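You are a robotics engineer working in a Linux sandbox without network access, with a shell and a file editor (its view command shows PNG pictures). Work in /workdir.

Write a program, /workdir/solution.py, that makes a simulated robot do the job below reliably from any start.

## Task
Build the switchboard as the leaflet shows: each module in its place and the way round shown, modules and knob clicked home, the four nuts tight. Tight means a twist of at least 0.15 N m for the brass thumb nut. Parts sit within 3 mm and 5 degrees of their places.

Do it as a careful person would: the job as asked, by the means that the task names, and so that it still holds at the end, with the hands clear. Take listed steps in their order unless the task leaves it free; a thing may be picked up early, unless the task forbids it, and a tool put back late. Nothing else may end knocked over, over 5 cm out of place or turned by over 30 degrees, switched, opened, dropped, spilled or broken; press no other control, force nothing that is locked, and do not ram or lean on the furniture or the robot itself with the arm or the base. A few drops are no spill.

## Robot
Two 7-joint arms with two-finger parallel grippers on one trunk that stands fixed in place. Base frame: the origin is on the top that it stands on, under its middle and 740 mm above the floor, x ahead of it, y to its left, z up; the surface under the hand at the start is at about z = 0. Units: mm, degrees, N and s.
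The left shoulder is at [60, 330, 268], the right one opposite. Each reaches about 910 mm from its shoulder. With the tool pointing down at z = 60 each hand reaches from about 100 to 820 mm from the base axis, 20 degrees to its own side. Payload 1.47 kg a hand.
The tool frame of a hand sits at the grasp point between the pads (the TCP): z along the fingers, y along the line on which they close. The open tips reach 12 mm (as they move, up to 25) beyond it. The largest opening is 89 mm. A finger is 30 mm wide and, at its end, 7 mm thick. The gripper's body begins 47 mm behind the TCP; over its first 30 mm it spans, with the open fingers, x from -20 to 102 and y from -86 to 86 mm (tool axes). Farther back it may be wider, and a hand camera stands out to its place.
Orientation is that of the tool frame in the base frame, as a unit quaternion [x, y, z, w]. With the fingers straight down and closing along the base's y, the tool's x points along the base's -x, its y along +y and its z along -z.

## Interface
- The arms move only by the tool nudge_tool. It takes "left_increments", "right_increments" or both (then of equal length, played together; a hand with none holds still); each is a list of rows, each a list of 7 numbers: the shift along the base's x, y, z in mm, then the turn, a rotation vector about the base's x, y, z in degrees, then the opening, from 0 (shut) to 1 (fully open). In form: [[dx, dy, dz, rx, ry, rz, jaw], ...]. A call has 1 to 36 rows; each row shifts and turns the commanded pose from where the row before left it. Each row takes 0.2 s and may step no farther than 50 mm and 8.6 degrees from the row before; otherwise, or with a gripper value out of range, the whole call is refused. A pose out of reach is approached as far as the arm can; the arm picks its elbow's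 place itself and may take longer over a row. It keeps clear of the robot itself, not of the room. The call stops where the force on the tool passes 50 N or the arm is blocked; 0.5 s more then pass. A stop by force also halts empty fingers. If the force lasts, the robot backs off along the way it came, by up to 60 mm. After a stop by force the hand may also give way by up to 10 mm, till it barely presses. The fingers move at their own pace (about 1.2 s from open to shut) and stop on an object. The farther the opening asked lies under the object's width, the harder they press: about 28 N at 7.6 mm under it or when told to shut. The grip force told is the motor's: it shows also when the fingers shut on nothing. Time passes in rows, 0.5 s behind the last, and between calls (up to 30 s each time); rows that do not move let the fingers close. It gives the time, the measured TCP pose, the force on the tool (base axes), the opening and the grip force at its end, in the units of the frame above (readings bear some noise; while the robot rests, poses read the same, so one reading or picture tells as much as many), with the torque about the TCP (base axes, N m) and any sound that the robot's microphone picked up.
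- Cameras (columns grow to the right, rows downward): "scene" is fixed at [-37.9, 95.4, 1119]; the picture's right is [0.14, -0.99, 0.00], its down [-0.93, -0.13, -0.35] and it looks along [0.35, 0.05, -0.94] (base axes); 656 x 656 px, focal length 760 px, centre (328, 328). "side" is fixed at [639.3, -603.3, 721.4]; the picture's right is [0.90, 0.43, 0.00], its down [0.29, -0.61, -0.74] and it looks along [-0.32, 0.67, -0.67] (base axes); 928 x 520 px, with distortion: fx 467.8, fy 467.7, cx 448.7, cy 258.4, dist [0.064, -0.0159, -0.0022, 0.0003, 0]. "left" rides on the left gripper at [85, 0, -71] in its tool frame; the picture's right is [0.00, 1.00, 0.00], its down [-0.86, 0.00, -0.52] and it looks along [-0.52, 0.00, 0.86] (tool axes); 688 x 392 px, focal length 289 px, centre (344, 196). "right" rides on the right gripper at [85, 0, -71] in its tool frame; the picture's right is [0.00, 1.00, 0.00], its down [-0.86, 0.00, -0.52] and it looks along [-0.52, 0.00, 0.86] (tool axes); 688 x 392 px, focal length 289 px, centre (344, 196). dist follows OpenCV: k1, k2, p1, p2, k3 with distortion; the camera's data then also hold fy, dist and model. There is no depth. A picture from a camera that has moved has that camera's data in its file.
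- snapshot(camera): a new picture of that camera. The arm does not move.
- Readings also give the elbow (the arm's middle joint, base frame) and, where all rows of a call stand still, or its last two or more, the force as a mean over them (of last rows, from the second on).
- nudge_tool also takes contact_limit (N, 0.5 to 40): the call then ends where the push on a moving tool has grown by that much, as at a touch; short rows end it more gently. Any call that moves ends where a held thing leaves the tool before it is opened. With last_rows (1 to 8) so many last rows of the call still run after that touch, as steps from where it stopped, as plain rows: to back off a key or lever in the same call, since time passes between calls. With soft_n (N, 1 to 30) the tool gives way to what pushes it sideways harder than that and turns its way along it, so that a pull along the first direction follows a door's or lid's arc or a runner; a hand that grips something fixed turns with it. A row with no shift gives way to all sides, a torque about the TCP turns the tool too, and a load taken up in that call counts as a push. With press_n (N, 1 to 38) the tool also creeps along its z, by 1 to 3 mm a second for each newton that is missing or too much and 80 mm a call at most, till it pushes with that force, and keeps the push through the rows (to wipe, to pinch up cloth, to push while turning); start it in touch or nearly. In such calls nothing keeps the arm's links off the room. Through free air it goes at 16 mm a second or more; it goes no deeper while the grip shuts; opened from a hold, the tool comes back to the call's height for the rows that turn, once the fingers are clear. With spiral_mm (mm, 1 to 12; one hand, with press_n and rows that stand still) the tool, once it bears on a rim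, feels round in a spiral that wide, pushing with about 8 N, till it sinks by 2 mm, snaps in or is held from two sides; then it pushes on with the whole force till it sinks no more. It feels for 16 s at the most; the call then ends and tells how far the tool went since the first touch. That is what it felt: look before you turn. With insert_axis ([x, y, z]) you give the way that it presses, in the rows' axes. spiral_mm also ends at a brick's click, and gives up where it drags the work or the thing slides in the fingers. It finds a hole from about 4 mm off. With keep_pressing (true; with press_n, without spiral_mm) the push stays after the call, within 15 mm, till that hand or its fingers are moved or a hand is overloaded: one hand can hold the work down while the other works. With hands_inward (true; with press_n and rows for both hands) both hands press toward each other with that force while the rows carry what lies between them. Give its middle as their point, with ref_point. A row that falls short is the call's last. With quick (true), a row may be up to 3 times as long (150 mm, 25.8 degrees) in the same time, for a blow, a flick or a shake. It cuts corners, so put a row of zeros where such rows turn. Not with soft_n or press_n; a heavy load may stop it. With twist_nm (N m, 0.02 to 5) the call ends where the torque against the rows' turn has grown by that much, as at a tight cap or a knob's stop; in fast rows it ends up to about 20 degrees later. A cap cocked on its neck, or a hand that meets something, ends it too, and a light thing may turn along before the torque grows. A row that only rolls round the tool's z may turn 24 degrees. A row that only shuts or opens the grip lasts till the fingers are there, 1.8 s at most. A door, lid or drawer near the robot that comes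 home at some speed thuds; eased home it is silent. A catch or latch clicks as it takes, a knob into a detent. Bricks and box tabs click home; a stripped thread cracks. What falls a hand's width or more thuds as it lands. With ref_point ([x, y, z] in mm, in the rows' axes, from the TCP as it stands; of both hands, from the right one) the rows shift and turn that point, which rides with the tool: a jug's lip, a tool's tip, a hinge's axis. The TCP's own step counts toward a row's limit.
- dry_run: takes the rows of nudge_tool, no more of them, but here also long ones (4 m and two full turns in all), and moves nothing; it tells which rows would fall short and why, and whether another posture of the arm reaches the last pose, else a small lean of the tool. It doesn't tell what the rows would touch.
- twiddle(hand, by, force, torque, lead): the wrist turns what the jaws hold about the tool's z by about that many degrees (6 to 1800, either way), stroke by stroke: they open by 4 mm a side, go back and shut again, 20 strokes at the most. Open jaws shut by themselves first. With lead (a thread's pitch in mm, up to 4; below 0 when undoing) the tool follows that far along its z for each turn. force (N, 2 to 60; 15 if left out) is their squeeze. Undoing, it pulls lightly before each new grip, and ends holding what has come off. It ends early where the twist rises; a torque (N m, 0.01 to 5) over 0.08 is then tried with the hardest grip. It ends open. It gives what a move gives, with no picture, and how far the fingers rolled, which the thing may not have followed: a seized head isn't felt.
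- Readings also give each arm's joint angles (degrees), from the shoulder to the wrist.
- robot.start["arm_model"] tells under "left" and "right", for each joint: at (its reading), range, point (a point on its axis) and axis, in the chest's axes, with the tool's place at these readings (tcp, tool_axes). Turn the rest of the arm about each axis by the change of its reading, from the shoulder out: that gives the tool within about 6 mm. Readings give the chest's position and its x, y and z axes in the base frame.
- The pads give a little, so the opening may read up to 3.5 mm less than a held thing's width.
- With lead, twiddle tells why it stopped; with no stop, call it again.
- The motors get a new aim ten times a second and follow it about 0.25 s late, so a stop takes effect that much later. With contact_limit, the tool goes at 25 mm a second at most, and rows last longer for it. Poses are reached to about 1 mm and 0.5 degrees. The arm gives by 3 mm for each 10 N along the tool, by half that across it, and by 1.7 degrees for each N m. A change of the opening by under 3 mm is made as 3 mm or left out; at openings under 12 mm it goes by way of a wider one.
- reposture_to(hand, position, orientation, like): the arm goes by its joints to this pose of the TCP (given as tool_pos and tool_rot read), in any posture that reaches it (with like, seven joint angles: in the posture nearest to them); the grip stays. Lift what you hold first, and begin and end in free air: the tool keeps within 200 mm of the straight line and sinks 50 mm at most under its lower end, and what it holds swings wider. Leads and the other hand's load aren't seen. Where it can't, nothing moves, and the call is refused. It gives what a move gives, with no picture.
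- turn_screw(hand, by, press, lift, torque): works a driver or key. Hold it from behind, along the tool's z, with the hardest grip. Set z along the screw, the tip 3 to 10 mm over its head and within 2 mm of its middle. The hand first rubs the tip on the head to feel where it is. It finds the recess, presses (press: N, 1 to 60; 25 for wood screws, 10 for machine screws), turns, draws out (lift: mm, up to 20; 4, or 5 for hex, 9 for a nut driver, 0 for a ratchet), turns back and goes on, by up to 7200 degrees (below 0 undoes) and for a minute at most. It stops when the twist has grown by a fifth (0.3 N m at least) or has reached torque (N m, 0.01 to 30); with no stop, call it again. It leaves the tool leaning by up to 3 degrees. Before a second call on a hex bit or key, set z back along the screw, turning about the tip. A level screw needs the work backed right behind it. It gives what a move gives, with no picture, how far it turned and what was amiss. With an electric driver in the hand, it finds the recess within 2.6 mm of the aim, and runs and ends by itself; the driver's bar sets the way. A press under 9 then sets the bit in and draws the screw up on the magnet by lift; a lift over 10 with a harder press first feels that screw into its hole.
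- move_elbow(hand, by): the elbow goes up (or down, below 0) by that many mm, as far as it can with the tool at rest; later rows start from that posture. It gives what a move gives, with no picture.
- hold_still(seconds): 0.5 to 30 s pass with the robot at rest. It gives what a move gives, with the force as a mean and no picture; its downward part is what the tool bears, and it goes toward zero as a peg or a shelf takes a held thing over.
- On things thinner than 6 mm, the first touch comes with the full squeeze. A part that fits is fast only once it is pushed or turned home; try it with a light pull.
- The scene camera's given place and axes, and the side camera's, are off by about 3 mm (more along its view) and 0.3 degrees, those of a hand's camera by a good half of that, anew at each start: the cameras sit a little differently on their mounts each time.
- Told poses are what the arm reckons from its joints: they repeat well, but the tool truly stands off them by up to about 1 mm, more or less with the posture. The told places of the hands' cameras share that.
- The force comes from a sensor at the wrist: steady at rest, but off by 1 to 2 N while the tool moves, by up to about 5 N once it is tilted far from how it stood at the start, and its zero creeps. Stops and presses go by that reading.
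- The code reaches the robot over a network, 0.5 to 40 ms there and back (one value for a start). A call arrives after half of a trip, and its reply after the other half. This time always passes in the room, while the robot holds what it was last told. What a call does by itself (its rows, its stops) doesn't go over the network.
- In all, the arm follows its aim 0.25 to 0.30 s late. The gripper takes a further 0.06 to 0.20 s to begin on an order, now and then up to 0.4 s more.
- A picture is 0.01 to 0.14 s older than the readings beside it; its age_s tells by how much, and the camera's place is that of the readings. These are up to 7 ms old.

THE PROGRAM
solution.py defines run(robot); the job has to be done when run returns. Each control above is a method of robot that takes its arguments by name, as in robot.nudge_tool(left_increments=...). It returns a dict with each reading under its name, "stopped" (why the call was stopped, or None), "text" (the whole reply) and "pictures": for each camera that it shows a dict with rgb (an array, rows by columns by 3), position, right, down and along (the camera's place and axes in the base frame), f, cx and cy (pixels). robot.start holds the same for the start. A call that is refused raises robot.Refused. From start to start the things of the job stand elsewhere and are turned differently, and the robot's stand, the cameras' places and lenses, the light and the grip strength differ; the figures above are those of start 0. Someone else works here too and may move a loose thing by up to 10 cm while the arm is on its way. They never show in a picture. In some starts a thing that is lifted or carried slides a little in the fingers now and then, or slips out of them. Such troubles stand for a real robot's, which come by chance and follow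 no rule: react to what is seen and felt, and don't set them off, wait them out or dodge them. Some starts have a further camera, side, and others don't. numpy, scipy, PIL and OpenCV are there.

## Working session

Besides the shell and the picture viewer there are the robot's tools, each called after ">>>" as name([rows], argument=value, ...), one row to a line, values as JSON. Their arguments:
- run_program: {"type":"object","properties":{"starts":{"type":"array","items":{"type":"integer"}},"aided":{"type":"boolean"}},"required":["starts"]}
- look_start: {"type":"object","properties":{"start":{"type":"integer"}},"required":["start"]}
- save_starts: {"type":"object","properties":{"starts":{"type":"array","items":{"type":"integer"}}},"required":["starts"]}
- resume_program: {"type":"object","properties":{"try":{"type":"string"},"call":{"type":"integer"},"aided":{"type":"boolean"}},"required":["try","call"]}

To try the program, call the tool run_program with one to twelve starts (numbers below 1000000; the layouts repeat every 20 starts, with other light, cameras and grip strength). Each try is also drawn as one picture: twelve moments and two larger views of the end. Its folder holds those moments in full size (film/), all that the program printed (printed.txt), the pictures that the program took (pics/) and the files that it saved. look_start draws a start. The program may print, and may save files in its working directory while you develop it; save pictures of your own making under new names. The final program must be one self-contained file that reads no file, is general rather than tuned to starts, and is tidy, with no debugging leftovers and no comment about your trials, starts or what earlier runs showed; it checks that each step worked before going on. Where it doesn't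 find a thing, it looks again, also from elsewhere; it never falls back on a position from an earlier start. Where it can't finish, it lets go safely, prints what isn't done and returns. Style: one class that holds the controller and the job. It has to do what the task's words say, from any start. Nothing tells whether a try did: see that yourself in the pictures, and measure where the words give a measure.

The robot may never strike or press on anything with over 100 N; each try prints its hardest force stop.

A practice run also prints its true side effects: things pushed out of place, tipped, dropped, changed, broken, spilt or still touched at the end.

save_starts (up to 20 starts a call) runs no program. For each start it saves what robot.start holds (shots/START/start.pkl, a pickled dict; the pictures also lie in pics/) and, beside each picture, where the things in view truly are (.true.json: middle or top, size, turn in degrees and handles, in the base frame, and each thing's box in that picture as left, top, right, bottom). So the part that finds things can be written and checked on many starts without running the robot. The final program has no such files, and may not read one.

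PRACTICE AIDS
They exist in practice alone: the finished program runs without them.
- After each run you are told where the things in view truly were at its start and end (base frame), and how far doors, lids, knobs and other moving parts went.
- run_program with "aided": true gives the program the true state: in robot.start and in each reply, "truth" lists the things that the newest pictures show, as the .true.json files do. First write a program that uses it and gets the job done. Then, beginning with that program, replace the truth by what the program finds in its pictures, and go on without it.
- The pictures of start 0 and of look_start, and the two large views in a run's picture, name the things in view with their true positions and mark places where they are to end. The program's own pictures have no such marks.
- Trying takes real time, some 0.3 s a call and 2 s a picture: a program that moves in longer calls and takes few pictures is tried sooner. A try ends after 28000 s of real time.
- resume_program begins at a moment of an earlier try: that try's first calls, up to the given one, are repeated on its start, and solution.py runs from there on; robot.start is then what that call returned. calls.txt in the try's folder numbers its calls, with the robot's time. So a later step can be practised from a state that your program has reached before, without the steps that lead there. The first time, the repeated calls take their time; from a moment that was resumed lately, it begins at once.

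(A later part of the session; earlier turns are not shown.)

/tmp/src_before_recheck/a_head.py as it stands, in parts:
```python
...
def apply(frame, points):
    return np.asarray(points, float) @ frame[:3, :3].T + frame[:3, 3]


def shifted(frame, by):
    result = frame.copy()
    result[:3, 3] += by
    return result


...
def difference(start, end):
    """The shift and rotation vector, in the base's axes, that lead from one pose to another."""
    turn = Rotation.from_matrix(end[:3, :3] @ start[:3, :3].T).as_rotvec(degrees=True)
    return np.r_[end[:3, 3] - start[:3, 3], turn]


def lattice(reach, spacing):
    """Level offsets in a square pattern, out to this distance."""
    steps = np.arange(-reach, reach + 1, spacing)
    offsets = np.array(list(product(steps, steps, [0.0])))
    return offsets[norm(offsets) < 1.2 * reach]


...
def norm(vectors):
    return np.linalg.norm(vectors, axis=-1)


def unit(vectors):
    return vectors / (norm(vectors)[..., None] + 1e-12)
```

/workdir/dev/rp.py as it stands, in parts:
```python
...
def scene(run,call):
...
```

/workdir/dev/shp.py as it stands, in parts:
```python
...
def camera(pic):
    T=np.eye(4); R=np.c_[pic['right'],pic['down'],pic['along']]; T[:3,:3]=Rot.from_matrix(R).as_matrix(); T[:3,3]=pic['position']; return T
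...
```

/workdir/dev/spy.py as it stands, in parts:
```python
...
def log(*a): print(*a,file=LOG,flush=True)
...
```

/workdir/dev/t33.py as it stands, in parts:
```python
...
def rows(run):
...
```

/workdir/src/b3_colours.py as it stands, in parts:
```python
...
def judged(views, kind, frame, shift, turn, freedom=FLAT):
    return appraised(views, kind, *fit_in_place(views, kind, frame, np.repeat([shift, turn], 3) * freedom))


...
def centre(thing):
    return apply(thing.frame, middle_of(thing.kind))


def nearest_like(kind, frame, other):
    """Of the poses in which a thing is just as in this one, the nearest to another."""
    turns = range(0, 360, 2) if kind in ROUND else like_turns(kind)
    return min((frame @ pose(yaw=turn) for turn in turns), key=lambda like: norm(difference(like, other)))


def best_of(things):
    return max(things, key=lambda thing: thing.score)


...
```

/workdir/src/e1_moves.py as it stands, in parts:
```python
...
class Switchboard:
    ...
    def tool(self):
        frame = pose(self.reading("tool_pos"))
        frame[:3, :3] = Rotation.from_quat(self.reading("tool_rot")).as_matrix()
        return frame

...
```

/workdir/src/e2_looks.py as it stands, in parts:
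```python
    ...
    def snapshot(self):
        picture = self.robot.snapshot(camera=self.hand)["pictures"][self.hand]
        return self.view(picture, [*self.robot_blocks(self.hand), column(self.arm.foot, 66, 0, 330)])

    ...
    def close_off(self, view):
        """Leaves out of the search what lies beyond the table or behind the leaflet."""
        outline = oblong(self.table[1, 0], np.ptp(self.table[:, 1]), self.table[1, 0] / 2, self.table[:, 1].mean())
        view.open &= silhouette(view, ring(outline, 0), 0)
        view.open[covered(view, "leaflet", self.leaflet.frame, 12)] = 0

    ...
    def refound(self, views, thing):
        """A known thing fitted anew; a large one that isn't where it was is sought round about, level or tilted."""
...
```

>>> run_program(starts=[0,1,2,4,5,6,8,9,11,16], aided=true)

```text
start 0: the program ran to its end; ended at 519 s after 209 calls; force stops 0; side effects: none; picture: runs/030_start0/film.png
truly, at the start (base frame, mm): wooden back box middle [269.0, 241.0, 33.0], turned -86.0 degrees; module grid middle [284.0, 526.0, 17.0], turned -95.0 degrees; cover plate middle [245.0, -85.0, 17.0], turned -109.0 degrees; rocker switch module middle [437.0, 503.0, 11.0], turned 84.0 degrees; five-pin socket module middle [426.0, 401.0, 14.0], turned 101.0 degrees; trip breaker module middle [431.0, 566.0, 11.0], turned -67.0 degrees; rocker switch module middle [499.0, 390.0, 11.0], turned 60.0 degrees; five-pin socket module middle [511.0, 509.0, 14.0], turned -101.0 degrees; rocker switch module middle [428.0, 643.0, 11.0], turned -146.0 degrees; rocker switch module middle [461.0, 284.0, 11.0], turned -127.0 degrees; fan regulator module middle [590.0, -103.0, 19.0], turned -49.0 degrees; pilot lamp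 module middle [536.0, -204.0, 11.0], turned -99.0 degrees; rocker switch module middle [428.0, -121.0, 11.0], turned 82.0 degrees; charging socket module middle [419.0, -215.0, 14.0], turned 113.0 degrees; rocker switch module middle [536.0, -289.0, 11.0], turned -98.0 degrees; regulator knob middle [449.0, -4.0, 8.0], turned -150.0 degrees
truly, at the end (base frame, mm): wooden back box middle [308.0, 225.0, 33.0], turned -113.0 degrees; module grid middle [309.0, 225.0, 43.0], turned 67.0 degrees; cover plate middle [245.0, -85.0, 17.0], turned -109.0 degrees; rocker switch module middle [437.0, 503.0, 11.0], turned 84.0 degrees; five-pin socket module middle [426.0, 401.0, 14.0], turned 101.0 degrees; trip breaker module middle [431.0, 566.0, 11.0], turned -67.0 degrees; rocker switch module middle [499.0, 390.0, 11.0], turned 60.0 degrees; five-pin socket module middle [511.0, 509.0, 14.0], turned -101.0 degrees; rocker switch module middle [428.0, 643.0, 11.0], turned -146.0 degrees; rocker switch module middle [499.0, 277.0, 16.0], turned -90.0 degrees; fan regulator module middle [590.0, -103.0, 19.0], turned -49.0 degrees; pilot lamp module middle [536.0, -204.0, 11.0], turned -99.0 degrees; rocker switch module middle [428.0, -121.0, 11.0], turned 82.0 degrees; charging socket module middle [401.0, 154.0, 22.0], turned -119.0 degrees; rocker switch module middle [536.0, -289.0, 11.0], turned -98.0 degrees; regulator knob middle [449.0, -4.0, 8.0], turned -150.0 degrees
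Not done: the charger and the parts after it aren't fitted.

start 1: the program ran to its end; ended at 1795 s after 1067 calls; force stops 1, the hardest at 50 N; side effects: none; picture: runs/030_start1/film.png
truly, at the start (base frame, mm): wooden back box middle [263.0, 217.0, 33.0], turned -6.0 degrees; module grid middle [246.0, 484.0, 17.0], turned -101.0 degrees; cover plate middle [281.0, -107.0, 17.0], turned -76.0 degrees; rocker switch module middle [450.0, 287.0, 11.0], turned -73.0 degrees; five-pin socket module middle [486.0, 429.0, 14.0], turned -134.0 degrees; trip breaker module middle [501.0, 559.0, 11.0], turned 57.0 degrees; rocker switch module middle [420.0, 688.0, 11.0], turned 115.0 degrees; five-pin socket module middle [314.0, 750.0, 14.0], turned 133.0 degrees; rocker switch module middle [421.0, 599.0, 11.0], turned 159.0 degrees; rocker switch module middle [488.0, 214.0, 11.0], turned 169.0 degrees; fan regulator module middle [500.0, 21.0, 19.0], turned -71.0 degrees; pilot lamp module middle [497.0, 133.0, 11.0], turned 8.0 degrees; rocker switch module middle [547.0, -157.0, 11.0], turned -104.0 degrees; charging socket module middle [450.0, -202.0, 14.0], turned 164.0 degrees; rocker switch module middle [581.0, -16.0, 11.0], turned 42.0 degrees; regulator knob middle [473.0, 347.0, 8.0], turned 117.0 degrees
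truly, at the end (base frame, mm): wooden back box middle [350.0, 186.0, 33.0], turned 39.0 degrees; module grid middle [349.0, 186.0, 43.0], turned 39.0 degrees; cover plate middle [350.0, 187.0, 49.0], turned -141.0 degrees; rocker switch module middle [300.0, 194.0, 44.0], turned 39.0 degrees; five-pin socket module middle [408.0, 185.0, 42.0], turned 39.0 degrees; trip breaker module middle [265.0, 166.0, 46.0], turned 38.0 degrees; rocker switch module middle [370.0, 250.0, 44.0], turned 39.0 degrees; five-pin socket module middle [337.0, 129.0, 42.0], turned 39.0 degrees; rocker switch module middle [311.0, 108.0, 44.0], turned 39.0 degrees; rocker switch module middle [434.0, 206.0, 44.0], turned 39.0 degrees; fan regulator module middle [326.0, 215.0, 47.0], turned -141.0 degrees; pilot lamp module middle [282.0, 180.0, 44.0], turned -141.0 degrees; rocker switch module middle [388.0, 264.0, 44.0], turned 39.0 degrees; charging socket module middle [372.0, 157.0, 42.0], turned 39.0 degrees; rocker switch module middle [353.0, 236.0, 44.0], turned 39.0 degrees; regulator knob middle [326.0, 215.0, 64.0], turned 129.0 degrees

start 2: the program ran to its end; ended at 3084 s after 921 calls; force stops 0; side effects: none; picture: runs/030_start2/film.png
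truly, at the start (base frame, mm): wooden back box middle [254.0, 228.0, 33.0], turned -108.0 degrees; module grid middle [282.0, 523.0, 17.0], turned -90.0 degrees; cover plate middle [184.0, -112.0, 17.0], turned -91.0 degrees; rocker switch module middle [430.0, 437.0, 11.0], turned -47.0 degrees; five-pin socket module middle [517.0, 422.0, 14.0], turned 20.0 degrees; trip breaker module middle [457.0, 639.0, 11.0], turned 103.0 degrees; rocker switch module middle [422.0, 506.0, 11.0], turned 93.0 degrees; five-pin socket module middle [497.0, 716.0, 14.0], turned 135.0 degrees; rocker switch module middle [536.0, 567.0, 11.0], turned 87.0 degrees; rocker switch module middle [489.0, -16.0, 11.0], turned 125.0 degrees; fan regulator module middle [434.0, 256.0, 19.0], turned -97.0 degrees; pilot lamp module middle [606.0, -81.0, 11.0], turned -71.0 degrees; rocker switch module middle [506.0, 149.0, 11.0], turned -150.0 degrees; charging socket module middle [471.0, -146.0, 14.0], turned 156.0 degrees; rocker switch module middle [383.0, -298.0, 11.0], turned 22.0 degrees; regulator knob middle [415.0, 324.0, 8.0], turned 142.0 degrees
truly, at the end (base frame, mm): wooden back box middle [278.0, 174.0, 33.0], turned -126.0 degrees; module grid middle [278.0, 174.0, 43.0], turned -127.0 degrees; cover plate middle [184.0, -112.0, 17.0], turned -91.0 degrees; rocker switch module middle [430.0, 437.0, 11.0], turned -47.0 degrees; five-pin socket module middle [517.0, 422.0, 14.0], turned 20.0 degrees; trip breaker module middle [457.0, 639.0, 11.0], turned 103.0 degrees; rocker switch module middle [422.0, 506.0, 11.0], turned 93.0 degrees; five-pin socket module middle [497.0, 716.0, 14.0], turned 135.0 degrees; rocker switch module middle [536.0, 567.0, 11.0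], turned 87.0 degrees; rocker switch module middle [489.0, -16.0, 11.0], turned 125.0 degrees; fan regulator module middle [420.0, 96.0, 19.0], turned -180.0 degrees; pilot lamp module middle [606.0, -81.0, 11.0], turned -71.0 degrees; rocker switch module middle [506.0, 149.0, 11.0], turned -150.0 degrees; charging socket module middle [146.0, -440.0, 14.0], turned 141.0 degrees; rocker switch module middle [383.0, -298.0, 11.0], turned 22.0 degrees; regulator knob middle [415.0, 324.0, 8.0], turned 142.0 degrees

start 4: the program ran to its end; ended at 3130 s after 1412 calls; force stops 2, the hardest at 94 N; side effects: board knob is still touched; picture: runs/030_start4/film.png
truly, at the start (base frame, mm): wooden back box middle [246.0, -66.0, 33.0], turned 79.0 degrees; module grid middle [283.0, 216.0, 17.0], turned -91.0 degrees; cover plate middle [253.0, -430.0, 17.0], turned -85.0 degrees; rocker switch module middle [489.0, 292.0, 11.0], turned 167.0 degrees; five-pin socket module middle [461.0, -124.0, 14.0], turned 125.0 degrees; trip breaker module middle [441.0, 400.0, 11.0], turned -70.0 degrees; rocker switch module middle [502.0, 173.0, 11.0], turned 117.0 degrees; five-pin socket module middle [633.0, 212.0, 14.0], turned 57.0 degrees; rocker switch module middle [440.0, 145.0, 11.0], turned 13.0 degrees; rocker switch module middle [491.0, -226.0, 11.0], turned -113.0 degrees; fan regulator module middle [416.0, -262.0, 19.0], turned -110.0 degrees; pilot lamp module middle [401.0, -354.0, 11.0], turned -176.0 degrees; rocker switch module middle [433.0, -600.0, 11.0], turned 66.0 degrees; charging socket module middle [395.0, -470.0, 14.0], turned -116.0 degrees; rocker switch module middle [474.0, -417.0, 11.0], turned -84.0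 degrees; regulator knob middle [460.0, 51.0, 8.0], turned -179.0 degrees
truly, at the end (base frame, mm): wooden back box middle [276.0, -59.0, 33.0], turned 97.0 degrees; module grid middle [276.0, -59.0, 43.0], turned 97.0 degrees; cover plate middle [253.0, -430.0, 17.0], turned -86.0 degrees; rocker switch module middle [235.0, -31.0, 44.0], turned 97.0 degrees; five-pin socket module middle [318.0, -100.0, 42.0], turned 97.0 degrees; trip breaker module middle [249.0, -142.0, 46.0], turned 97.0 degrees; rocker switch module middle [243.0, -97.0, 44.0], turned 97.0 degrees; five-pin socket module middle [307.0, -10.0, 42.0], turned 97.0 degrees; rocker switch module middle [229.0, 14.0, 44.0], turned 97.0 degrees; rocker switch module middle [303.0, 23.0, 44.0], turned 97.0 degrees; fan regulator module middle [239.0, -64.0, 47.0], turned 97.0 degrees; pilot lamp module middle [246.0, -120.0, 44.0], turned -83.0 degrees; rocker switch module middle [322.0, -133.0, 44.0], turned 97.0 degrees; charging socket module middle [312.0, -55.0, 42.0], turned -83.0 degrees; rocker switch module middle [232.0, -8.0, 44.0], turned 97.0 degrees; regulator knob middle [304.0, 376.0, 429.0], turned -2.0 degrees

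start 5: the program ran to its end; ended at 373 s after 220 calls; force stops 0; side effects: board socket is still touched; picture: runs/030_start5/film.png
truly, at the start (base frame, mm): wooden back box middle [279.0, 240.0, 33.0], turned 96.0 degrees; module grid middle [282.0, 520.0, 17.0], turned -87.0 degrees; cover plate middle [271.0, -124.0, 17.0], turned -112.0 degrees; rocker switch module middle [486.0, 456.0, 11.0], turned -87.0 degrees; five-pin socket module middle [420.0, 526.0, 14.0], turned -98.0 degrees; trip breaker module middle [553.0, 474.0, 11.0], turned -58.0 degrees; rocker switch module middle [388.0, 735.0, 11.0], turned -30.0 degrees; five-pin socket module middle [513.0, 627.0, 14.0], turned 64.0 degrees; rocker switch module middle [416.0, 655.0, 11.0], turned -55.0 degrees; rocker switch module middle [441.0, -160.0, 11.0], turned -59.0 degrees; fan regulator module middle [447.0, 42.0, 19.0], turned 169.0 degrees; pilot lamp module middle [462.0, -53.0, 11.0], turned -82.0 degrees; rocker switch module middle [434.0, 203.0, 11.0], turned 156.0 degrees; charging socket module middle [441.0, -252.0, 14.0], turned 2.0 degrees; rocker switch module middle [591.0, -170.0, 11.0], turned -18.0 degrees; regulator knob middle [423.0, 279.0, 8.0], turned 40.0 degrees
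truly, at the end (base frame, mm): wooden back box middle [311.0, 239.0, 33.0], turned 70.0 degrees; module grid middle [312.0, 239.0, 43.0], turned -110.0 degrees; cover plate middle [271.0, -124.0, 17.0], turned -112.0 degrees; rocker switch module middle [486.0, 456.0, 11.0], turned -87.0 degrees; five-pin socket module middle [292.0, 294.0, 42.0], turned -110.0 degrees; trip breaker module middle [553.0, 474.0, 11.0], turned -58.0 degrees; rocker switch module middle [388.0, 735.0, 11.0], turned -30.0 degrees; five-pin socket module middle [210.0, 531.0, 420.0], turned 53.0 degrees; rocker switch module middle [416.0, 655.0, 11.0], turned -55.0 degrees; rocker switch module middle [441.0, -160.0, 11.0], turned -59.0 degrees; fan regulator module middle [346.0, 227.0, 47.0], turned -110.0 degrees; pilot lamp module middle [462.0, -53.0, 11.0], turned -82.0 degrees; rocker switch module middle [434.0, 203.0, 11.0], turned 156.0 degrees; charging socket module middle [277.0, 252.0, 42.0], turned 70.0 degrees; rocker switch module middle [591.0, -170.0, 11.0], turned -18.0 degrees; regulator knob middle [499.0, 157.0, 8.0], turned -118.0 degrees
Not done: the socket and the parts after it aren't fitted.

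start 6: the program ran to its end; ended at 244 s after 115 calls; force stops 0; side effects: board usb is still touched; picture: runs/030_start6/film.png
truly, at the start (base frame, mm): wooden back box middle [281.0, 273.0, 33.0], turned 176.0 degrees; module grid middle [216.0, 539.0, 17.0], turned -91.0 degrees; cover plate middle [243.0, -123.0, 17.0], turned -101.0 degrees; rocker switch module middle [505.0, 318.0, 11.0], turned 108.0 degrees; five-pin socket module middle [586.0, 520.0, 14.0], turned 106.0 degrees; trip breaker module middle [531.0, 600.0, 11.0], turned -41.0 degrees; rocker switch module middle [503.0, 747.0, 11.0], turned 42.0 degrees; five-pin socket module middle [503.0, 248.0, 14.0], turned -125.0 degrees; rocker switch module middle [389.0, 565.0, 11.0], turned 88.0 degrees; rocker switch module middle [520.0, -132.0, 11.0], turned -126.0 degrees; fan regulator module middle [421.0, -240.0, 19.0], turned -28.0 degrees; pilot lamp module middle [464.0, 65.0, 11.0], turned -49.0 degrees; rocker switch module middle [592.0, -56.0, 11.0], turned -137.0 degrees; charging socket module middle [441.0, -57.0, 14.0], turned -84.0 degrees; rocker switch module middle [552.0, -233.0, 11.0], turned -158.0 degrees; regulator knob middle [405.0, -123.0, 8.0], turned 68.0 degrees
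truly, at the end (base frame, mm): wooden back box middle [392.0, 273.0, 33.0], turned 176.0 degrees; module grid middle [392.0, 272.0, 43.0], turned -4.0 degrees; cover plate middle [243.0, -123.0, 17.0], turned -101.0 degrees; rocker switch module middle [460.0, 431.0, 11.0], turned 90.0 degrees; five-pin socket module middle [586.0, 520.0, 14.0], turned 106.0 degrees; trip breaker module middle [531.0, 600.0, 11.0], turned -41.0 degrees; rocker switch module middle [503.0, 747.0, 11.0], turned 42.0 degrees; five-pin socket module middle [380.0, 111.0, 14.0], turned 0.0 degrees; rocker switch module middle [389.0, 565.0, 11.0], turned 88.0 degrees; rocker switch module middle [520.0, -132.0, 11.0], turned -126.0 degrees; fan regulator module middle [421.0, -240.0, 19.0], turned -28.0 degrees; pilot lamp module middle [464.0, 65.0, 11.0], turned -49.0 degrees; rocker switch module middle [592.0, -56.0, 11.0], turned -137.0 degrees; charging socket module middle [209.0, 529.0, 420.0], turned 53.0 degrees; rocker switch module middle [552.0, -233.0, 11.0], turned -158.0 degrees; regulator knob middle [405.0, -123.0, 8.0], turned 68.0 degrees
Not done: the charger and the parts after it aren't fitted.

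start 8: the program ran to its end; ended at 2714 s after 1405 calls; force stops 0; side effects: board knob is still touched; picture: runs/030_start8/film.png
truly, at the start (base frame, mm): wooden back box middle [191.0, 110.0, 33.0], turned -87.0 degrees; module grid middle [248.0, 458.0, 17.0], turned -103.0 degrees; cover plate middle [314.0, -208.0, 17.0], turned -83.0 degrees; rocker switch module middle [597.0, 406.0, 11.0], turned 105.0 degrees; five-pin socket module middle [370.0, 173.0, 14.0], turned 94.0 degrees; trip breaker module middle [469.0, 501.0, 11.0], turned -111.0 degrees; rocker switch module middle [496.0, 330.0, 11.0], turned 115.0 degrees; five-pin socket module middle [422.0, 365.0, 14.0], turned -39.0 degrees; rocker switch module middle [459.0, 595.0, 11.0], turned 35.0 degrees; rocker switch module middle [362.0, 108.0, 11.0], turned 22.0 degrees; fan regulator module middle [593.0, -133.0, 19.0], turned 164.0 degrees; pilot lamp module middle [485.0, 64.0, 11.0], turned -8.0 degrees; rocker switch module middle [465.0, -225.0, 11.0], turned -20.0 degrees; charging socket module middle [570.0, -276.0, 14.0], turned 54.0 degrees; rocker switch module middle [525.0, -362.0, 11.0], turned -62.0 degrees; regulator knob middle [400.0, 268.0, 8.0], turned 156.0 degrees
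truly, at the end (base frame, mm): wooden back box middle [258.0, 80.0, 33.0], turned -50.0 degrees; module grid middle [258.0, 80.0, 43.0], turned 130.0 degrees; cover plate middle [315.0, -210.0, 17.0], turned -84.0 degrees; rocker switch module middle [237.0, 164.0, 44.0], turned 130.0 degrees; five-pin socket module middle [315.0, 69.0, 42.0], turned 130.0 degrees; trip breaker module middle [280.0, -4.0, 46.0], turned 129.0 degrees; rocker switch module middle [251.0, 30.0, 44.0], turned 129.0 degrees; five-pin socket module middle [258.0, 138.0, 42.0], turned 130.0 degrees; rocker switch module middle [194.0, 100.0, 44.0], turned 130.0 degrees; rocker switch module middle [180.0, 117.0, 44.0], turned 130.0 degrees; fan regulator module middle [230.0, 56.0, 47.0], turned 130.0 degrees; pilot lamp module middle [265.0, 13.0, 44.0], turned 129.0 degrees; rocker switch module middle [337.0, 43.0, 44.0], turned 130.0 degrees; charging socket module middle [287.0, 103.0, 42.0], turned 130.0 degrees; rocker switch module middle [208.0, 82.0, 44.0], turned 129.0 degrees; regulator knob middle [238.0, -503.0, 428.0], turned 108.0 degrees

start 9: the program ran to its end; ended at 2227 s after 1149 calls; force stops 0; side effects: none; picture: runs/030_start9/film.png
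truly, at the start (base frame, mm): wooden back box middle [230.0, 12.0, 33.0], turned 56.0 degrees; module grid middle [274.0, 348.0, 17.0], turned -93.0 degrees; cover plate middle [278.0, -289.0, 17.0], turned -90.0 degrees; rocker switch module middle [471.0, -199.0, 11.0], turned 15.0 degrees; five-pin socket module middle [492.0, 97.0, 14.0], turned 85.0 degrees; trip breaker module middle [557.0, 395.0, 11.0], turned -20.0 degrees; rocker switch module middle [496.0, 288.0, 11.0], turned 172.0 degrees; five-pin socket module middle [450.0, 534.0, 14.0], turned 8.0 degrees; rocker switch module middle [516.0, 199.0, 11.0], turned -51.0 degrees; rocker switch module middle [536.0, -224.0, 11.0], turned -48.0 degrees; fan regulator module middle [428.0, -127.0, 19.0], turned -46.0 degrees; pilot lamp module middle [478.0, 13.0, 11.0], turned 75.0 degrees; rocker switch module middle [509.0, -401.0, 11.0], turned 145.0 degrees; charging socket module middle [494.0, -496.0, 14.0], turned 74.0 degrees; rocker switch module middle [311.0, -504.0, 11.0], turned -172.0 degrees; regulator knob middle [407.0, 308.0, 8.0], turned -89.0 degrees
truly, at the end (base frame, mm): wooden back box middle [249.0, 4.0, 33.0], turned 73.0 degrees; module grid middle [249.0, 5.0, 43.0], turned -107.0 degrees; cover plate middle [248.0, 4.0, 49.0], turned 73.0 degrees; rocker switch module middle [294.0, 26.0, 45.0], turned -107.0 degrees; five-pin socket module middle [226.0, 58.0, 42.0], turned -107.0 degrees; trip breaker module middle [307.0, 69.0, 46.0], turned -107.0 degrees; rocker switch module middle [236.0, 91.0, 44.0], turned -107.0 degrees; five-pin socket module middle [200.0, -28.0, 42.0], turned -107.0 degrees; rocker switch module middle [262.0, -81.0, 44.0], turned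 -107.0 degrees; rocker switch module middle [274.0, -38.0, 44.0], turned -107.0 degrees; fan regulator module middle [284.0, -6.0, 47.0], turned 73.0 degrees; pilot lamp module middle [300.0, 48.0, 44.0], turned -107.0 degrees; rocker switch module middle [191.0, -60.0, 44.0], turned -107.0 degrees; charging socket module middle [213.0, 15.0, 42.0], turned 73.0 degrees; rocker switch module middle [268.0, -60.0, 44.0], turned -106.0 degrees; regulator knob middle [284.0, -6.0, 64.0], turned 91.0 degrees

start 11: the program ran to its end; ended at 3294 s after 1174 calls; force stops 0; side effects: none; picture: runs/030_start11/film.png
truly, at the start (base frame, mm): wooden back box middle [307.0, 207.0, 33.0], turned -83.0 degrees; module grid middle [263.0, 502.0, 17.0], turned -84.0 degrees; cover plate middle [282.0, -85.0, 17.0], turned -82.0 degrees; rocker switch module middle [498.0, 397.0, 11.0], turned 123.0 degrees; five-pin socket module middle [567.0, 573.0, 14.0], turned -15.0 degrees; trip breaker module middle [461.0, 466.0, 11.0], turned -11.0 degrees; rocker switch module middle [460.0, 688.0, 11.0], turned -80.0 degrees; five-pin socket module middle [542.0, 654.0, 14.0], turned 17.0 degrees; rocker switch module middle [278.0, 720.0, 11.0], turned -36.0 degrees; rocker switch module middle [597.0, -38.0, 11.0], turned -6.0 degrees; fan regulator module middle [487.0, 138.0, 19.0], turned -69.0 degrees; pilot lamp module middle [634.0, -143.0, 11.0], turned 48.0 degrees; rocker switch module middle [423.0, -135.0, 11.0], turned -93.0 degrees; charging socket module middle [446.0, -207.0, 14.0], turned -167.0 degrees; rocker switch module middle [519.0, -153.0, 11.0], turned 6.0 degrees; regulator knob middle [511.0, 212.0, 8.0], turned 100.0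 degrees
truly, at the end (base frame, mm): wooden back box middle [332.0, 209.0, 33.0], turned -101.0 degrees; module grid middle [332.0, 210.0, 43.0], turned 79.0 degrees; cover plate middle [282.0, -85.0, 17.0], turned -82.0 degrees; rocker switch module middle [498.0, 397.0, 11.0], turned 123.0 degrees; five-pin socket module middle [359.0, 158.0, 42.0], turned 79.0 degrees; trip breaker module middle [558.0, 233.0, 21.0], turned 1.0 degrees; rocker switch module middle [460.0, 688.0, 11.0], turned -80.0 degrees; five-pin socket module middle [377.0, 246.0, 42.0], turned 79.0 degrees; rocker switch module middle [278.0, 720.0, 11.0], turned -36.0 degrees; rocker switch module middle [597.0, -38.0, 11.0], turned -6.0 degrees; fan regulator module middle [295.0, 217.0, 47.0], turned -101.0 degrees; pilot lamp module middle [285.0, 162.0, 44.0], turned -101.0 degrees; rocker switch module middle [423.0, -135.0, 11.0], turned -93.0 degrees; charging socket module middle [368.0, 202.0, 42.0], turned -101.0 degrees; rocker switch module middle [519.0, -153.0, 11.0], turned 6.0 degrees; regulator knob middle [535.0, 206.0, 8.0], turned 116.0 degrees

start 16: the program ran to its end; ended at 2834 s after 1357 calls; force stops 0; side effects: board knob is still touched; picture: runs/030_start16/film.png
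truly, at the start (base frame, mm): wooden back box middle [278.0, 188.0, 33.0], turned -95.0 degrees; module grid middle [212.0, 532.0, 17.0], turned -81.0 degrees; cover plate middle [235.0, -115.0, 17.0], turned -114.0 degrees; rocker switch module middle [510.0, 190.0, 11.0], turned -37.0 degrees; five-pin socket module middle [575.0, 643.0, 14.0], turned 120.0 degrees; trip breaker module middle [292.0, 358.0, 11.0], turned 108.0 degrees; rocker switch module middle [449.0, 276.0, 11.0], turned 65.0 degrees; five-pin socket module middle [459.0, 432.0, 14.0], turned -109.0 degrees; rocker switch module middle [390.0, 695.0, 11.0], turned -57.0 degrees; rocker switch module middle [416.0, 196.0, 11.0], turned -149.0 degrees; fan regulator module middle [518.0, 1.0, 19.0], turned 62.0 degrees; pilot lamp module middle [425.0, -86.0, 11.0], turned 154.0 degrees; rocker switch module middle [505.0, -73.0, 11.0], turned -15.0 degrees; charging socket module middle [451.0, -236.0, 14.0], turned 119.0 degrees; rocker switch module middle [647.0, -96.0, 11.0], turned 20.0 degrees; regulator knob middle [429.0, 369.0, 8.0], turned -71.0 degrees
truly, at the end (base frame, mm): wooden back box middle [288.0, 161.0, 33.0], turned -122.0 degrees; module grid middle [287.0, 162.0, 43.0], turned -122.0 degrees; cover plate middle [235.0, -115.0, 17.0], turned -114.0 degrees; rocker switch module middle [298.0, 248.0, 44.0], turned -122.0 degrees; five-pin socket module middle [280.0, 219.0, 42.0], turned -122.0 degrees; trip breaker module middle [360.0, 209.0, 46.0], turned -123.0 degrees; rocker switch module middle [214.0, 115.0, 44.0], turned -122.0 degrees; five-pin socket module middle [232.0, 143.0, 42.0], turned -122.0 degrees; rocker switch module middle [276.0, 75.0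, 44.0], turned -122.0 degrees; rocker switch module middle [300.0, 113.0, 45.0], turned -122.0 degrees; fan regulator module middle [318.0, 142.0, 47.0], turned -122.0 degrees; pilot lamp module middle [348.0, 189.0, 44.0], turned -122.0 degrees; rocker switch module middle [336.0, 170.0, 44.0], turned -122.0 degrees; charging socket module middle [256.0, 181.0, 42.0], turned 58.0 degrees; rocker switch module middle [288.0, 94.0, 44.0], turned -122.0 degrees; regulator knob middle [578.0, 595.0, 154.0], turned 42.0 degrees
```

```bash
cd /workdir; cd runs; for r in 030_start*; do echo "== $r $(tail -1 $r/log.txt | cut -c1-80)"; awk '/^STEP/{c=$6} /LET FALL|SETBACK|DROPPED|FALLEN|passed its limit/{t=$0; if(t~/FALLEN/){getline; t="FALLEN" $0; sub(/ q .* err/," err",t)}; sub(/.*RuntimeError/,"",t); sub(/ F .* limit at/," lim",t); t=substr(t,1,85); if(t~/let .* fall/)next; if(t==p){n++;next}; if(n)print "     x"n+1; n=0; p=t; print "  @"c,t} END{if(n)print "     x"n+1}' $r/log.txt | head -16; done
```

```text
== 030_start0 END ["the charger and the parts after it aren't fitted"] 1 cpu 177.602057799
  @107 ('the charger slipped out of the fingers')
  @115 ('the charger lies otherwise than it seemed')
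     x23
== 030_start1 END [] 15 cpu 253.309721697
  @170 LET FALL socket 8 after 183
  @183 ('the left arm was stopped on its way')
  @247 ('the socket lies otherwise than it seemed')
     x2
  @353 LET FALL lamp 65 after 365
  @365 ('the lamp lies otherwise than it seemed')
  @497   #530 944s nudge l 303.5 198.5 82.5 38.3 -0.3 -1.1 lim 50 N (the readings are from a
  @593 LET FALL rocker 20 after 605
  @727 ('the rocker lies otherwise than it seemed')
  @746 LET FALL rocker 40 after 758
  @758 ('the rocker lies otherwise than it seemed')
  @905 LET FALL knob 40 after 918
== 030_start11 END [] 6 cpu 818.656086397
  @63 LET FALL charger 65 after 76
  @76 ("the charger wasn't seen where it lay")
  @250 LET FALL breaker 65 after 262
  @262 ("the breaker couldn't be pinched")
  @287 ("the breaker wasn't seen where it lay")
  @315 FALLEN    breaker at 529.0 198.6 1.6 121.3 -4.3 75.7 err -14.4 -24.9 -16.1 yaw 116.3 
  @315 ("the breaker couldn't be pinched")
  @335 ("the fingers didn't close on the breaker")
     x2
  @355 ('the breaker lies otherwise than it seemed')
     x2
  @359 ("the breaker wasn't seen where it lay")
  @363 ('no breaker was found')
     x11
== 030_start16 END [] 13 cpu 475.791216623
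  @144 LET FALL socket 65 after 158
  @283 ('the breaker lies otherwise than it seemed')
  @327 LET FALL breaker 8 after 339
  @339 ("the breaker wasn't seen where it lay")
  @424 ("the fingers didn't close on the rocker")
  @432 ("the rocker wasn't seen where it lay")
  @500 LET FALL rocker 20 after 512
  @666 ("the rocker wasn't seen where it lay")
  @726 LET FALL rocker 20 after 738
  @738 ("the rocker wasn't seen where it lay")
  @924 LET FALL knob 20 after 937
  @937 ('no knob was found')
     x4
== 030_start2 END [] 1 cpu 870.660598873
  @86 LET FALL charger 40 after 102
  @102 ('no charger was found')
     x11
== 030_start4 END [] 13 cpu 597.496620418
  @83 LET FALL charger 40 after 96
  @96 ("the charger couldn't be pinched")
  @106 ('the charger lies otherwise than it seemed')
  @362 LET FALL breaker 40 after 374
  @374 ('no breaker was found')
  @445 ('the breaker lies otherwise than it seemed')
  @552 LET FALL rocker 20 after 564
  @740 LET FALL rocker 40 after 752
  @752 ('the rocker lies otherwise than it seemed')
     x2
  @965 LET FALL knob 8 after 978
  @978 ('no knob was found')
  @1044   #1096 2206s repos l 254.5 427.1 173.8 -106.6 -13.0 -0.2 lim 76 N (the readings are 
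  @1044 ('no knob was found')
     x3
  @1262   #1314 2844s repos l 252.8 427.8 174.5 -111.8 -15.1 -0.5 lim 94 N (the readings are 
== 030_start5 END ["the socket and the parts after it aren't fitted"] 4 cpu 108.780187915
  @180 LET FALL socket 20 after 193
  @193 ('there is no way to take the socket to its place')
     x23
== 030_start6 END ["the charger and the parts after it aren't fitted"] 1 cpu 93.477581641
  @97 LET FALL charger 8 after 110
  @110 ('there is no way to take the charger to its place')
     x23
== 030_start8 END [] 13 cpu 439.741404651
  @140 LET FALL fan 40 after 152
  @152 ("the fan wasn't seen where it lay")
     x3
  @196 ('the fan lies otherwise than it seemed')
     x2
  @378 LET FALL lamp 65 after 390
  @390 ("the lamp wasn't seen where it lay")
  @524 LET FALL rocker 20 after 536
  @790 LET FALL rocker 40 after 802
  @802 ("the rocker wasn't seen where it lay")
  @963 LET FALL knob 40 after 976
  @976 ('no knob was found')
     x5
== 030_start9 END [] 15 cpu 463.218351216
  @71 LET FALL charger 40 after 84
  @84 ("the charger wasn't seen where it lay")
     x4
  @363 LET FALL breaker 40 after 375
  @375 ("the breaker wasn't seen where it lay")
  @519 ('the rocker lies otherwise than it seemed')
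  @536 LET FALL rocker 65 after 548
  @605 FALLEN    rocker at 351.8 -218.4 13.3 179.6 3.4 2.9 err 82.9 -157.6 -14.8 yaw -73.4 t
  @605 ("the rocker wasn't seen where it lay")
  @655 ('the rocker slipped out of the fingers')
  @726 LET FALL rocker 8 after 738
  @738 ('the rocker lies otherwise than it seemed')
     x2
  @758 ("the rocker wasn't seen where it lay")
  @815 ('the rocker lies otherwise than it seemed')
  @821 ("the rocker wasn't seen where it lay")
```

```bash
cd /workdir/runs; grep -h INSERTED 030*/log.txt | awk '$2>=5 && $2<=12{print $4,$6}' | sort | uniq -c
```

```text
     36 False 9
      5 True 9
```

```bash
cd /workdir/dev; python - <<'EOF'
from t33 import *
import glob
for run in sorted(glob.glob('../runs/030_start*')):
    for step,kind,top,z0,seq in rows(run):
        if step<5: continue
        held=[s for s in seq if 44<s['w']<46]; after=[s for s in seq if s['w']<40]
        k=next((k for k,s in enumerate(after) if s['snap']),None)
        print(run[12:],step,kind[:4],' '.join(f"{s['p'][2]-z0:.1f}:{s['F'][2]-top['F'][2]:.0f}"+'*'*s['snap']+'s'*('stopped' in s['l']) for s in held[:5]),'|',f"{after[2]['p'][2]-after[k]['p'][2]:.1f} at {after[k-1]['F'][2]:.0f}" if k else '')
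EOF
```

```text
start1 5 lamp 12.7:-1s 1.6:14* 1.2:-3 1.4:-3 | 
start1 6 brea 10.7:-2s 3.7:-0s 3.6:-0 3.5:-1 | 4.1 at 7
start1 7 rock 12.9:0s 6.4:1s 6.7:2 7.0:1 | 6.7 at 33
start1 8 rock 15.9:0s 6.1:1s 6.1:-0 6.1:-0 | 5.6 at 12
start1 9 rock 13.3:1s 5.8:2s 5.9:1 6.0:1 | 5.8 at 21
start1 10 rock 14.0:-0s 6.4:1s 6.5:-0 6.6:-0 | 6.2 at 19
start1 11 rock 13.1:1s 5.8:2s 5.8:0 5.9:0 | 6.3 at 25
start1 12 rock 12.2:-1s 6.4:2s 6.4:-0 6.3:0 | 6.1 at 17
start11 5 lamp 13.2:-0s 1.0:14* 0.9:-1 1.0:-2 | 
start16 5 lamp 12.0:-1s 0.2:1*s 0.4:-0 0.4:0 | 
start16 6 brea 11.8:-2s 5.3:1s 5.3:0 5.3:0 | 4.5 at 11
start16 7 rock 14.0:0s 6.9:1s 7.0:-1 7.1:-1 | 6.9 at 28
start16 8 rock 11.4:-3s 6.4:1s 6.4:0 6.4:0 | 5.1 at 11
start16 9 rock 13.4:-0s 6.5:-2s 6.6:-1 6.6:-1 | 4.8 at 18
start16 10 rock 13.6:0s 5.5:-1s 5.6:-2 5.7:-2 | 5.7 at 23
start16 11 rock 13.5:-0s 6.4:1s 6.5:1 6.5:-2 | 5.9 at 26
start16 12 rock 12.8:-0s 5.2:1s 5.3:-2 5.3:-1 | 5.4 at 15
start4 5 lamp 14.3:1s 4.8:-1s 4.9:-2 5.0:-2 | 4.8 at 22
start4 6 brea 13.4:-0s 5.8:1s 5.8:1 5.8:1 | 5.2 at 17
start4 7 rock 12.3:-3s 7.0:2s 7.2:0 7.2:0 | 6.5 at 14
start4 8 rock 15.8:0s 6.4:2s 6.5:0 6.5:0 | 6.3 at 18
start4 9 rock 13.5:0s 6.1:-1s 6.2:0 6.2:0 | 5.7 at 25
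start4 10 rock 13.0:-0s 5.5:1s 5.7:-2 6.0:-3 | 5.4 at 22
start4 11 rock 13.9:1s 5.4:2s 5.5:1 5.5:1 | 5.6 at 24
start4 12 rock 11.1:-3s 5.4:0s 5.4:0 5.4:-0 | 5.9 at 12
start8 5 lamp 12.8:-3s 1.7:1*s 1.7:0 1.7:0 | 
start8 6 brea 12.0:-2s 6.8:1s 7.2:1 7.5:1 | 5.3 at 12
start8 7 rock 12.4:-3s 6.5:0s 6.6:-0 6.7:-0 | 4.8 at 20
start8 8 rock 15.2:0s 5.5:1s 5.6:-2 7.2:-1 | 6.7 at 16
start8 9 rock 13.5:0s 5.9:-2s 6.0:-3 6.1:-3 | 5.6 at 20
start8 10 rock 15.3:-0s 5.8:-0s 5.9:-1 5.9:-2 | 5.7 at 21
start8 11 rock 16.0:0s 5.8:2s 5.9:1 5.9:1 | 6.0 at 24
start8 12 rock 13.6:-0s 6.4:1s 6.4:0 6.4:1 | 6.1 at 22
start9 5 lamp 11.1:-3s 0.2:15* 0.2:-2 0.3:-2 | 
start9 6 brea 13.9:2s 5.7:2s 5.9:1 6.0:2 | 5.0 at 17
start9 7 rock 11.1:-1s 5.7:0s 5.8:1 5.9:-1 | 6.1 at 14
start9 8 rock 13.4:-1s 6.2:1s 6.2:0 6.2:-0 | 4.8 at 18
start9 9 rock 14.5:0s 2.1:-1s 2.1:-2 2.1:-2 | 4.1 at 13
start9 10 rock 13.3:0s 6.2:1s 6.3:-0 6.3:-0 | 6.1 at 16
start9 11 rock 12.5:0s 6.0:1s 6.0:-0 6.1:0 | 6.4 at 30
start9 12 rock 15.6:-0s 6.2:1s 6.2:-2 6.3:-2 | 5.6 at 17
```

```bash
cd /workdir/runs/030_start0; n=$(grep -n "slipped" log.txt | head -1 | cut -d: -f1); sed -n "$((n-2)),$((n+48))p" log.txt | grep -v "^    rocker\|^    nut\|^    lamp\|^    cover\|^    knob\|^    break\|^    sock\|^    fan\|^    1 " | sed -E 's/ F .*//' | cut -c1-150
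```

```text
  #114 212s nudge l 419.6 -213.4 123.7 113.1 -0.0 0.0
  #115 215s repos l 389.5 146.0 149.5 -137.2 -0.1 0.3
SETBACK RuntimeError('the charger slipped out of the fingers')
STEP 1 charger after call 115 cpu 48
  inspect charger 390 146 150
  #116 220s repos l 437.2 229.1 175.7 60.3 31.0 -0.1
  #117 snapshot
    charger at 394.2 143.0 20.1 60.8 83.7 -0.0 q 0.72 m 0.69 from 272 err 0.0 1.2 -0.4 yaw 179.8 tilt 83
  move left cost 6.18 put from 400 153 44 151 0 -6 to 498 193 44 150 0 -6
  #118 225s nudge l 437.2 229.0 175.6 59.9 31.0 -0.1
  #119 228s repos l 399.4 152.8 124.0 150.8 -0.1 -6.3
  #120 snapshot
SETBACK RuntimeError('the charger lies otherwise than it seemed')
STEP 1 charger after call 120 cpu 54
  inspect charger 390 146 150
  #121 234s repos l 472.6 194.2 175.2 29.8 30.9 -0.1
  #122 snapshot
    charger at 394.4 142.8 20.1 61.0 83.7 -0.0 q 0.71 m 0.64 from 271 err 0.1 1.0 -0.4 yaw -180.0 tilt 83
  move left cost 6.20 put from 400 153 44 151 0 -6 to 498 193 44 150 0 -6
  #123 242s repos l 399.5 152.9 124.0 151.0 0.0 -6.4
  #124 snapshot
SETBACK RuntimeError('the charger lies otherwise than it seemed')
STEP 1 charger after call 124 cpu 59
  inspect charger 390 146 150
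  #125 248s repos l 457.4 214.1 175.5 44.9 31.1 0.1
  #126 snapshot
```

```bash
cd /workdir/dev; cat > t35.py <<'EOF'
"""scores of all identities at each look that ended in 'lies otherwise'"""
import sys; A=sys.argv[1:]; sys.argv=['x']
from rp import *
for run in A:
    L=open(f'/workdir/runs/{run}/log.txt').read().split('\n'); n=0
    for i,l in enumerate(L):
        if 'lies otherwise' in l and n<3:
            n+=1; kind=l.split('the ')[1].split()[0]; call=int([m for m in L[:i] if m.endswith(' snapshot')][-1].split()[0][1:])
            s,pic=scene(run,call); T=s.tool(); th=min(s.loose,key=lambda t:norm(centre(t)[:2]-apply(T,(0,0,20))[:2]+[0,0]) if t.kind==kind else 1e9)
            v=s.snapshot(); s.close_off(v); old=th.frame
            same=best_of(judged([v],kind,shifted(old,o),3,6) for o in lattice(4,4)); f=s.refound([v],th)
            face=unit(v.camera[:3,3]-centre(th))@old[:3,2]
            print(run[:3],run[9:],call,kind,f'up {old[2,2]:.1f} face {face:.2f} same q {same.quality:.2f} m {same.match:.2f} -> {f.kind} q {f.quality:.2f} m {f.match:.2f} ratio {f.score/max(same.score,1):.2f}',difference(old,nearest_like(kind,f.frame,old)).round())
EOF
python t35.py 030_start0 029_start10 029_start17 029_start23 030_start1 030_start16 030_start9 028_start29 2>&1 | cut -c1-190; grep -n "breaker at" ../runs/030_start11/log.txt | tail -4 | cut -c1-140;  grep -n "inspect breaker" ../runs/030_start11/log.txt | tail -17 | awk '{print $1,$4,$5}' | paste -sd' '
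```

```text
030 0 120 charger up 0.1 face 0.03 same q 0.60 m 0.80 -> socket q 0.60 m 0.82 ratio 1.03 [-0. -1.  0. -0. -0.  0.]
030 0 124 charger up 0.1 face 0.03 same q 0.57 m 0.80 -> socket q 0.57 m 0.83 ratio 1.04 [-1. -0.  0. -0.  0. -0.]
030 0 128 charger up 0.1 face 0.03 same q 0.60 m 0.79 -> socket q 0.60 m 0.82 ratio 1.04 [-1. -0.  0. -0. -0. -0.]
029 10 147 fan up 1.0 face 0.91 same q 0.51 m 0.91 -> fan q 0.70 m 0.95 ratio 1.90 [-0.  0.  0.  0.  0. 90.]
029 10 224 socket up -1.0 face -0.99 same q 0.66 m 0.76 -> socket q 0.66 m 0.76 ratio 1.00 [  -0.    1.    0.   -0.   -0. -180.]
029 10 226 socket up -1.0 face -0.99 same q 0.69 m 0.77 -> socket q 0.69 m 0.77 ratio 1.00 [  -0.   -0.    0.   -0.   -0. -180.]
029 17 538 rocker up 0.1 face 0.76 same q 0.46 m 0.56 -> rocker q 0.62 m 0.60 ratio 2.01 [  -0.   -0.    0. -176.  -34.   20.]
029 23 137 fan up 1.0 face 0.90 same q 0.44 m 0.87 -> fan q 0.48 m 0.88 ratio 1.16 [-0. -0.  0.  0.  0. 89.]
030 1 251 socket up -1.0 face -0.89 same q 0.65 m 0.83 -> socket q 0.65 m 0.83 ratio 1.00 [   1.   -0.    0.   -0.   -0. -180.]
030 1 282 socket up 0.1 face 0.75 same q 0.56 m 0.76 -> socket q 0.81 m 0.83 ratio 2.29 [  1.  -0.   0. 155. -89. -20.]
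030 1 414 lamp up 1.0 face 0.60 same q 0.31 m 0.24 -> lamp q 0.75 m 0.76 ratio 16.64 [-12.  17.   9.  73.  42.   0.]
030 16 286 breaker up 0.1 face -0.07 same q 0.65 m 0.65 -> rocker q 0.60 m 0.75 ratio 1.02 [-0. -2.  0.  0. -0. -0.]
030 9 522 rocker up 0.1 face 0.76 same q 0.52 m 0.62 -> rocker q 0.72 m 0.66 ratio 2.03 [   0.   -1.    0.  147. -102.   20.]
030 9 751 rocker up -1.0 face -0.98 same q 0.43 m 0.62 -> rocker q 0.34 m 0.94 ratio 1.54 [  -5.   13.  -30. -158.  -80.    4.]
030 9 758 rocker up 0.1 face 0.76 same q 0.03 m -0.92 -> knob q 0.77 m 0.93 ratio 1245.96 [26. 29. -9. 85. 49. 95.]
028 29 131 knob up 0.0 face -0.75 same q 0.63 m 0.90 -> knob q 0.75 m 0.91 ratio 1.44 [ -11.  -10.    0.    0.   -0. -180.]
028 29 133 knob up 0.0 face -0.75 same q 0.47 m 0.84 -> knob q 0.58 m 0.84 ratio 1.52 [ 11.  12.   0.   0.   0. 179.]
028 29 135 knob up 0.0 face -0.75 same q 0.61 m 0.91 -> knob q 0.74 m 0.92 ratio 1.49 [ -12.  -12.    0.   -0.   -0. -179.]
540:    breaker at 532.6 201.4 18.2 -55.9 -0.0 -78.3 q 0.29 m 0.85 from 208 err -11.2 -21.0 -0.3 yaw -60.9 tilt 35
551:    breaker at 531.2 202.9 18.2 -58.9 -0.0 -78.3 q 0.26 m 0.81 from 209 err -12.1 -21.2 -0.3 yaw -61.9 tilt 36
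562:    breaker at 521.2 195.9 18.2 132.5 -0.0 78.3 q 0.33 m 0.78 from 189 err -24.2 -25.6 0.7 yaw 131.5 tilt 36
569:    breaker at 562.7 218.7 18.2 105.7 -0.0 -78.3 q 0.31 m 0.71 from 192 err -11.8 -19.0 0.7 yaw 104.7 tilt 36
2062: 200 -254 2073: 548 214 2084: 600 213 2094: 400 213 2104: 600 447 2113: 600 -20 2123: 400 447 2133: 400 -20 2143: 200 213 2158: 200 447 2166: 200 -20 2174: 600 681 2184: 600 -254 2195: 400 681 2205: 400 -254 2214: 200 681 2222: 200 -254
```

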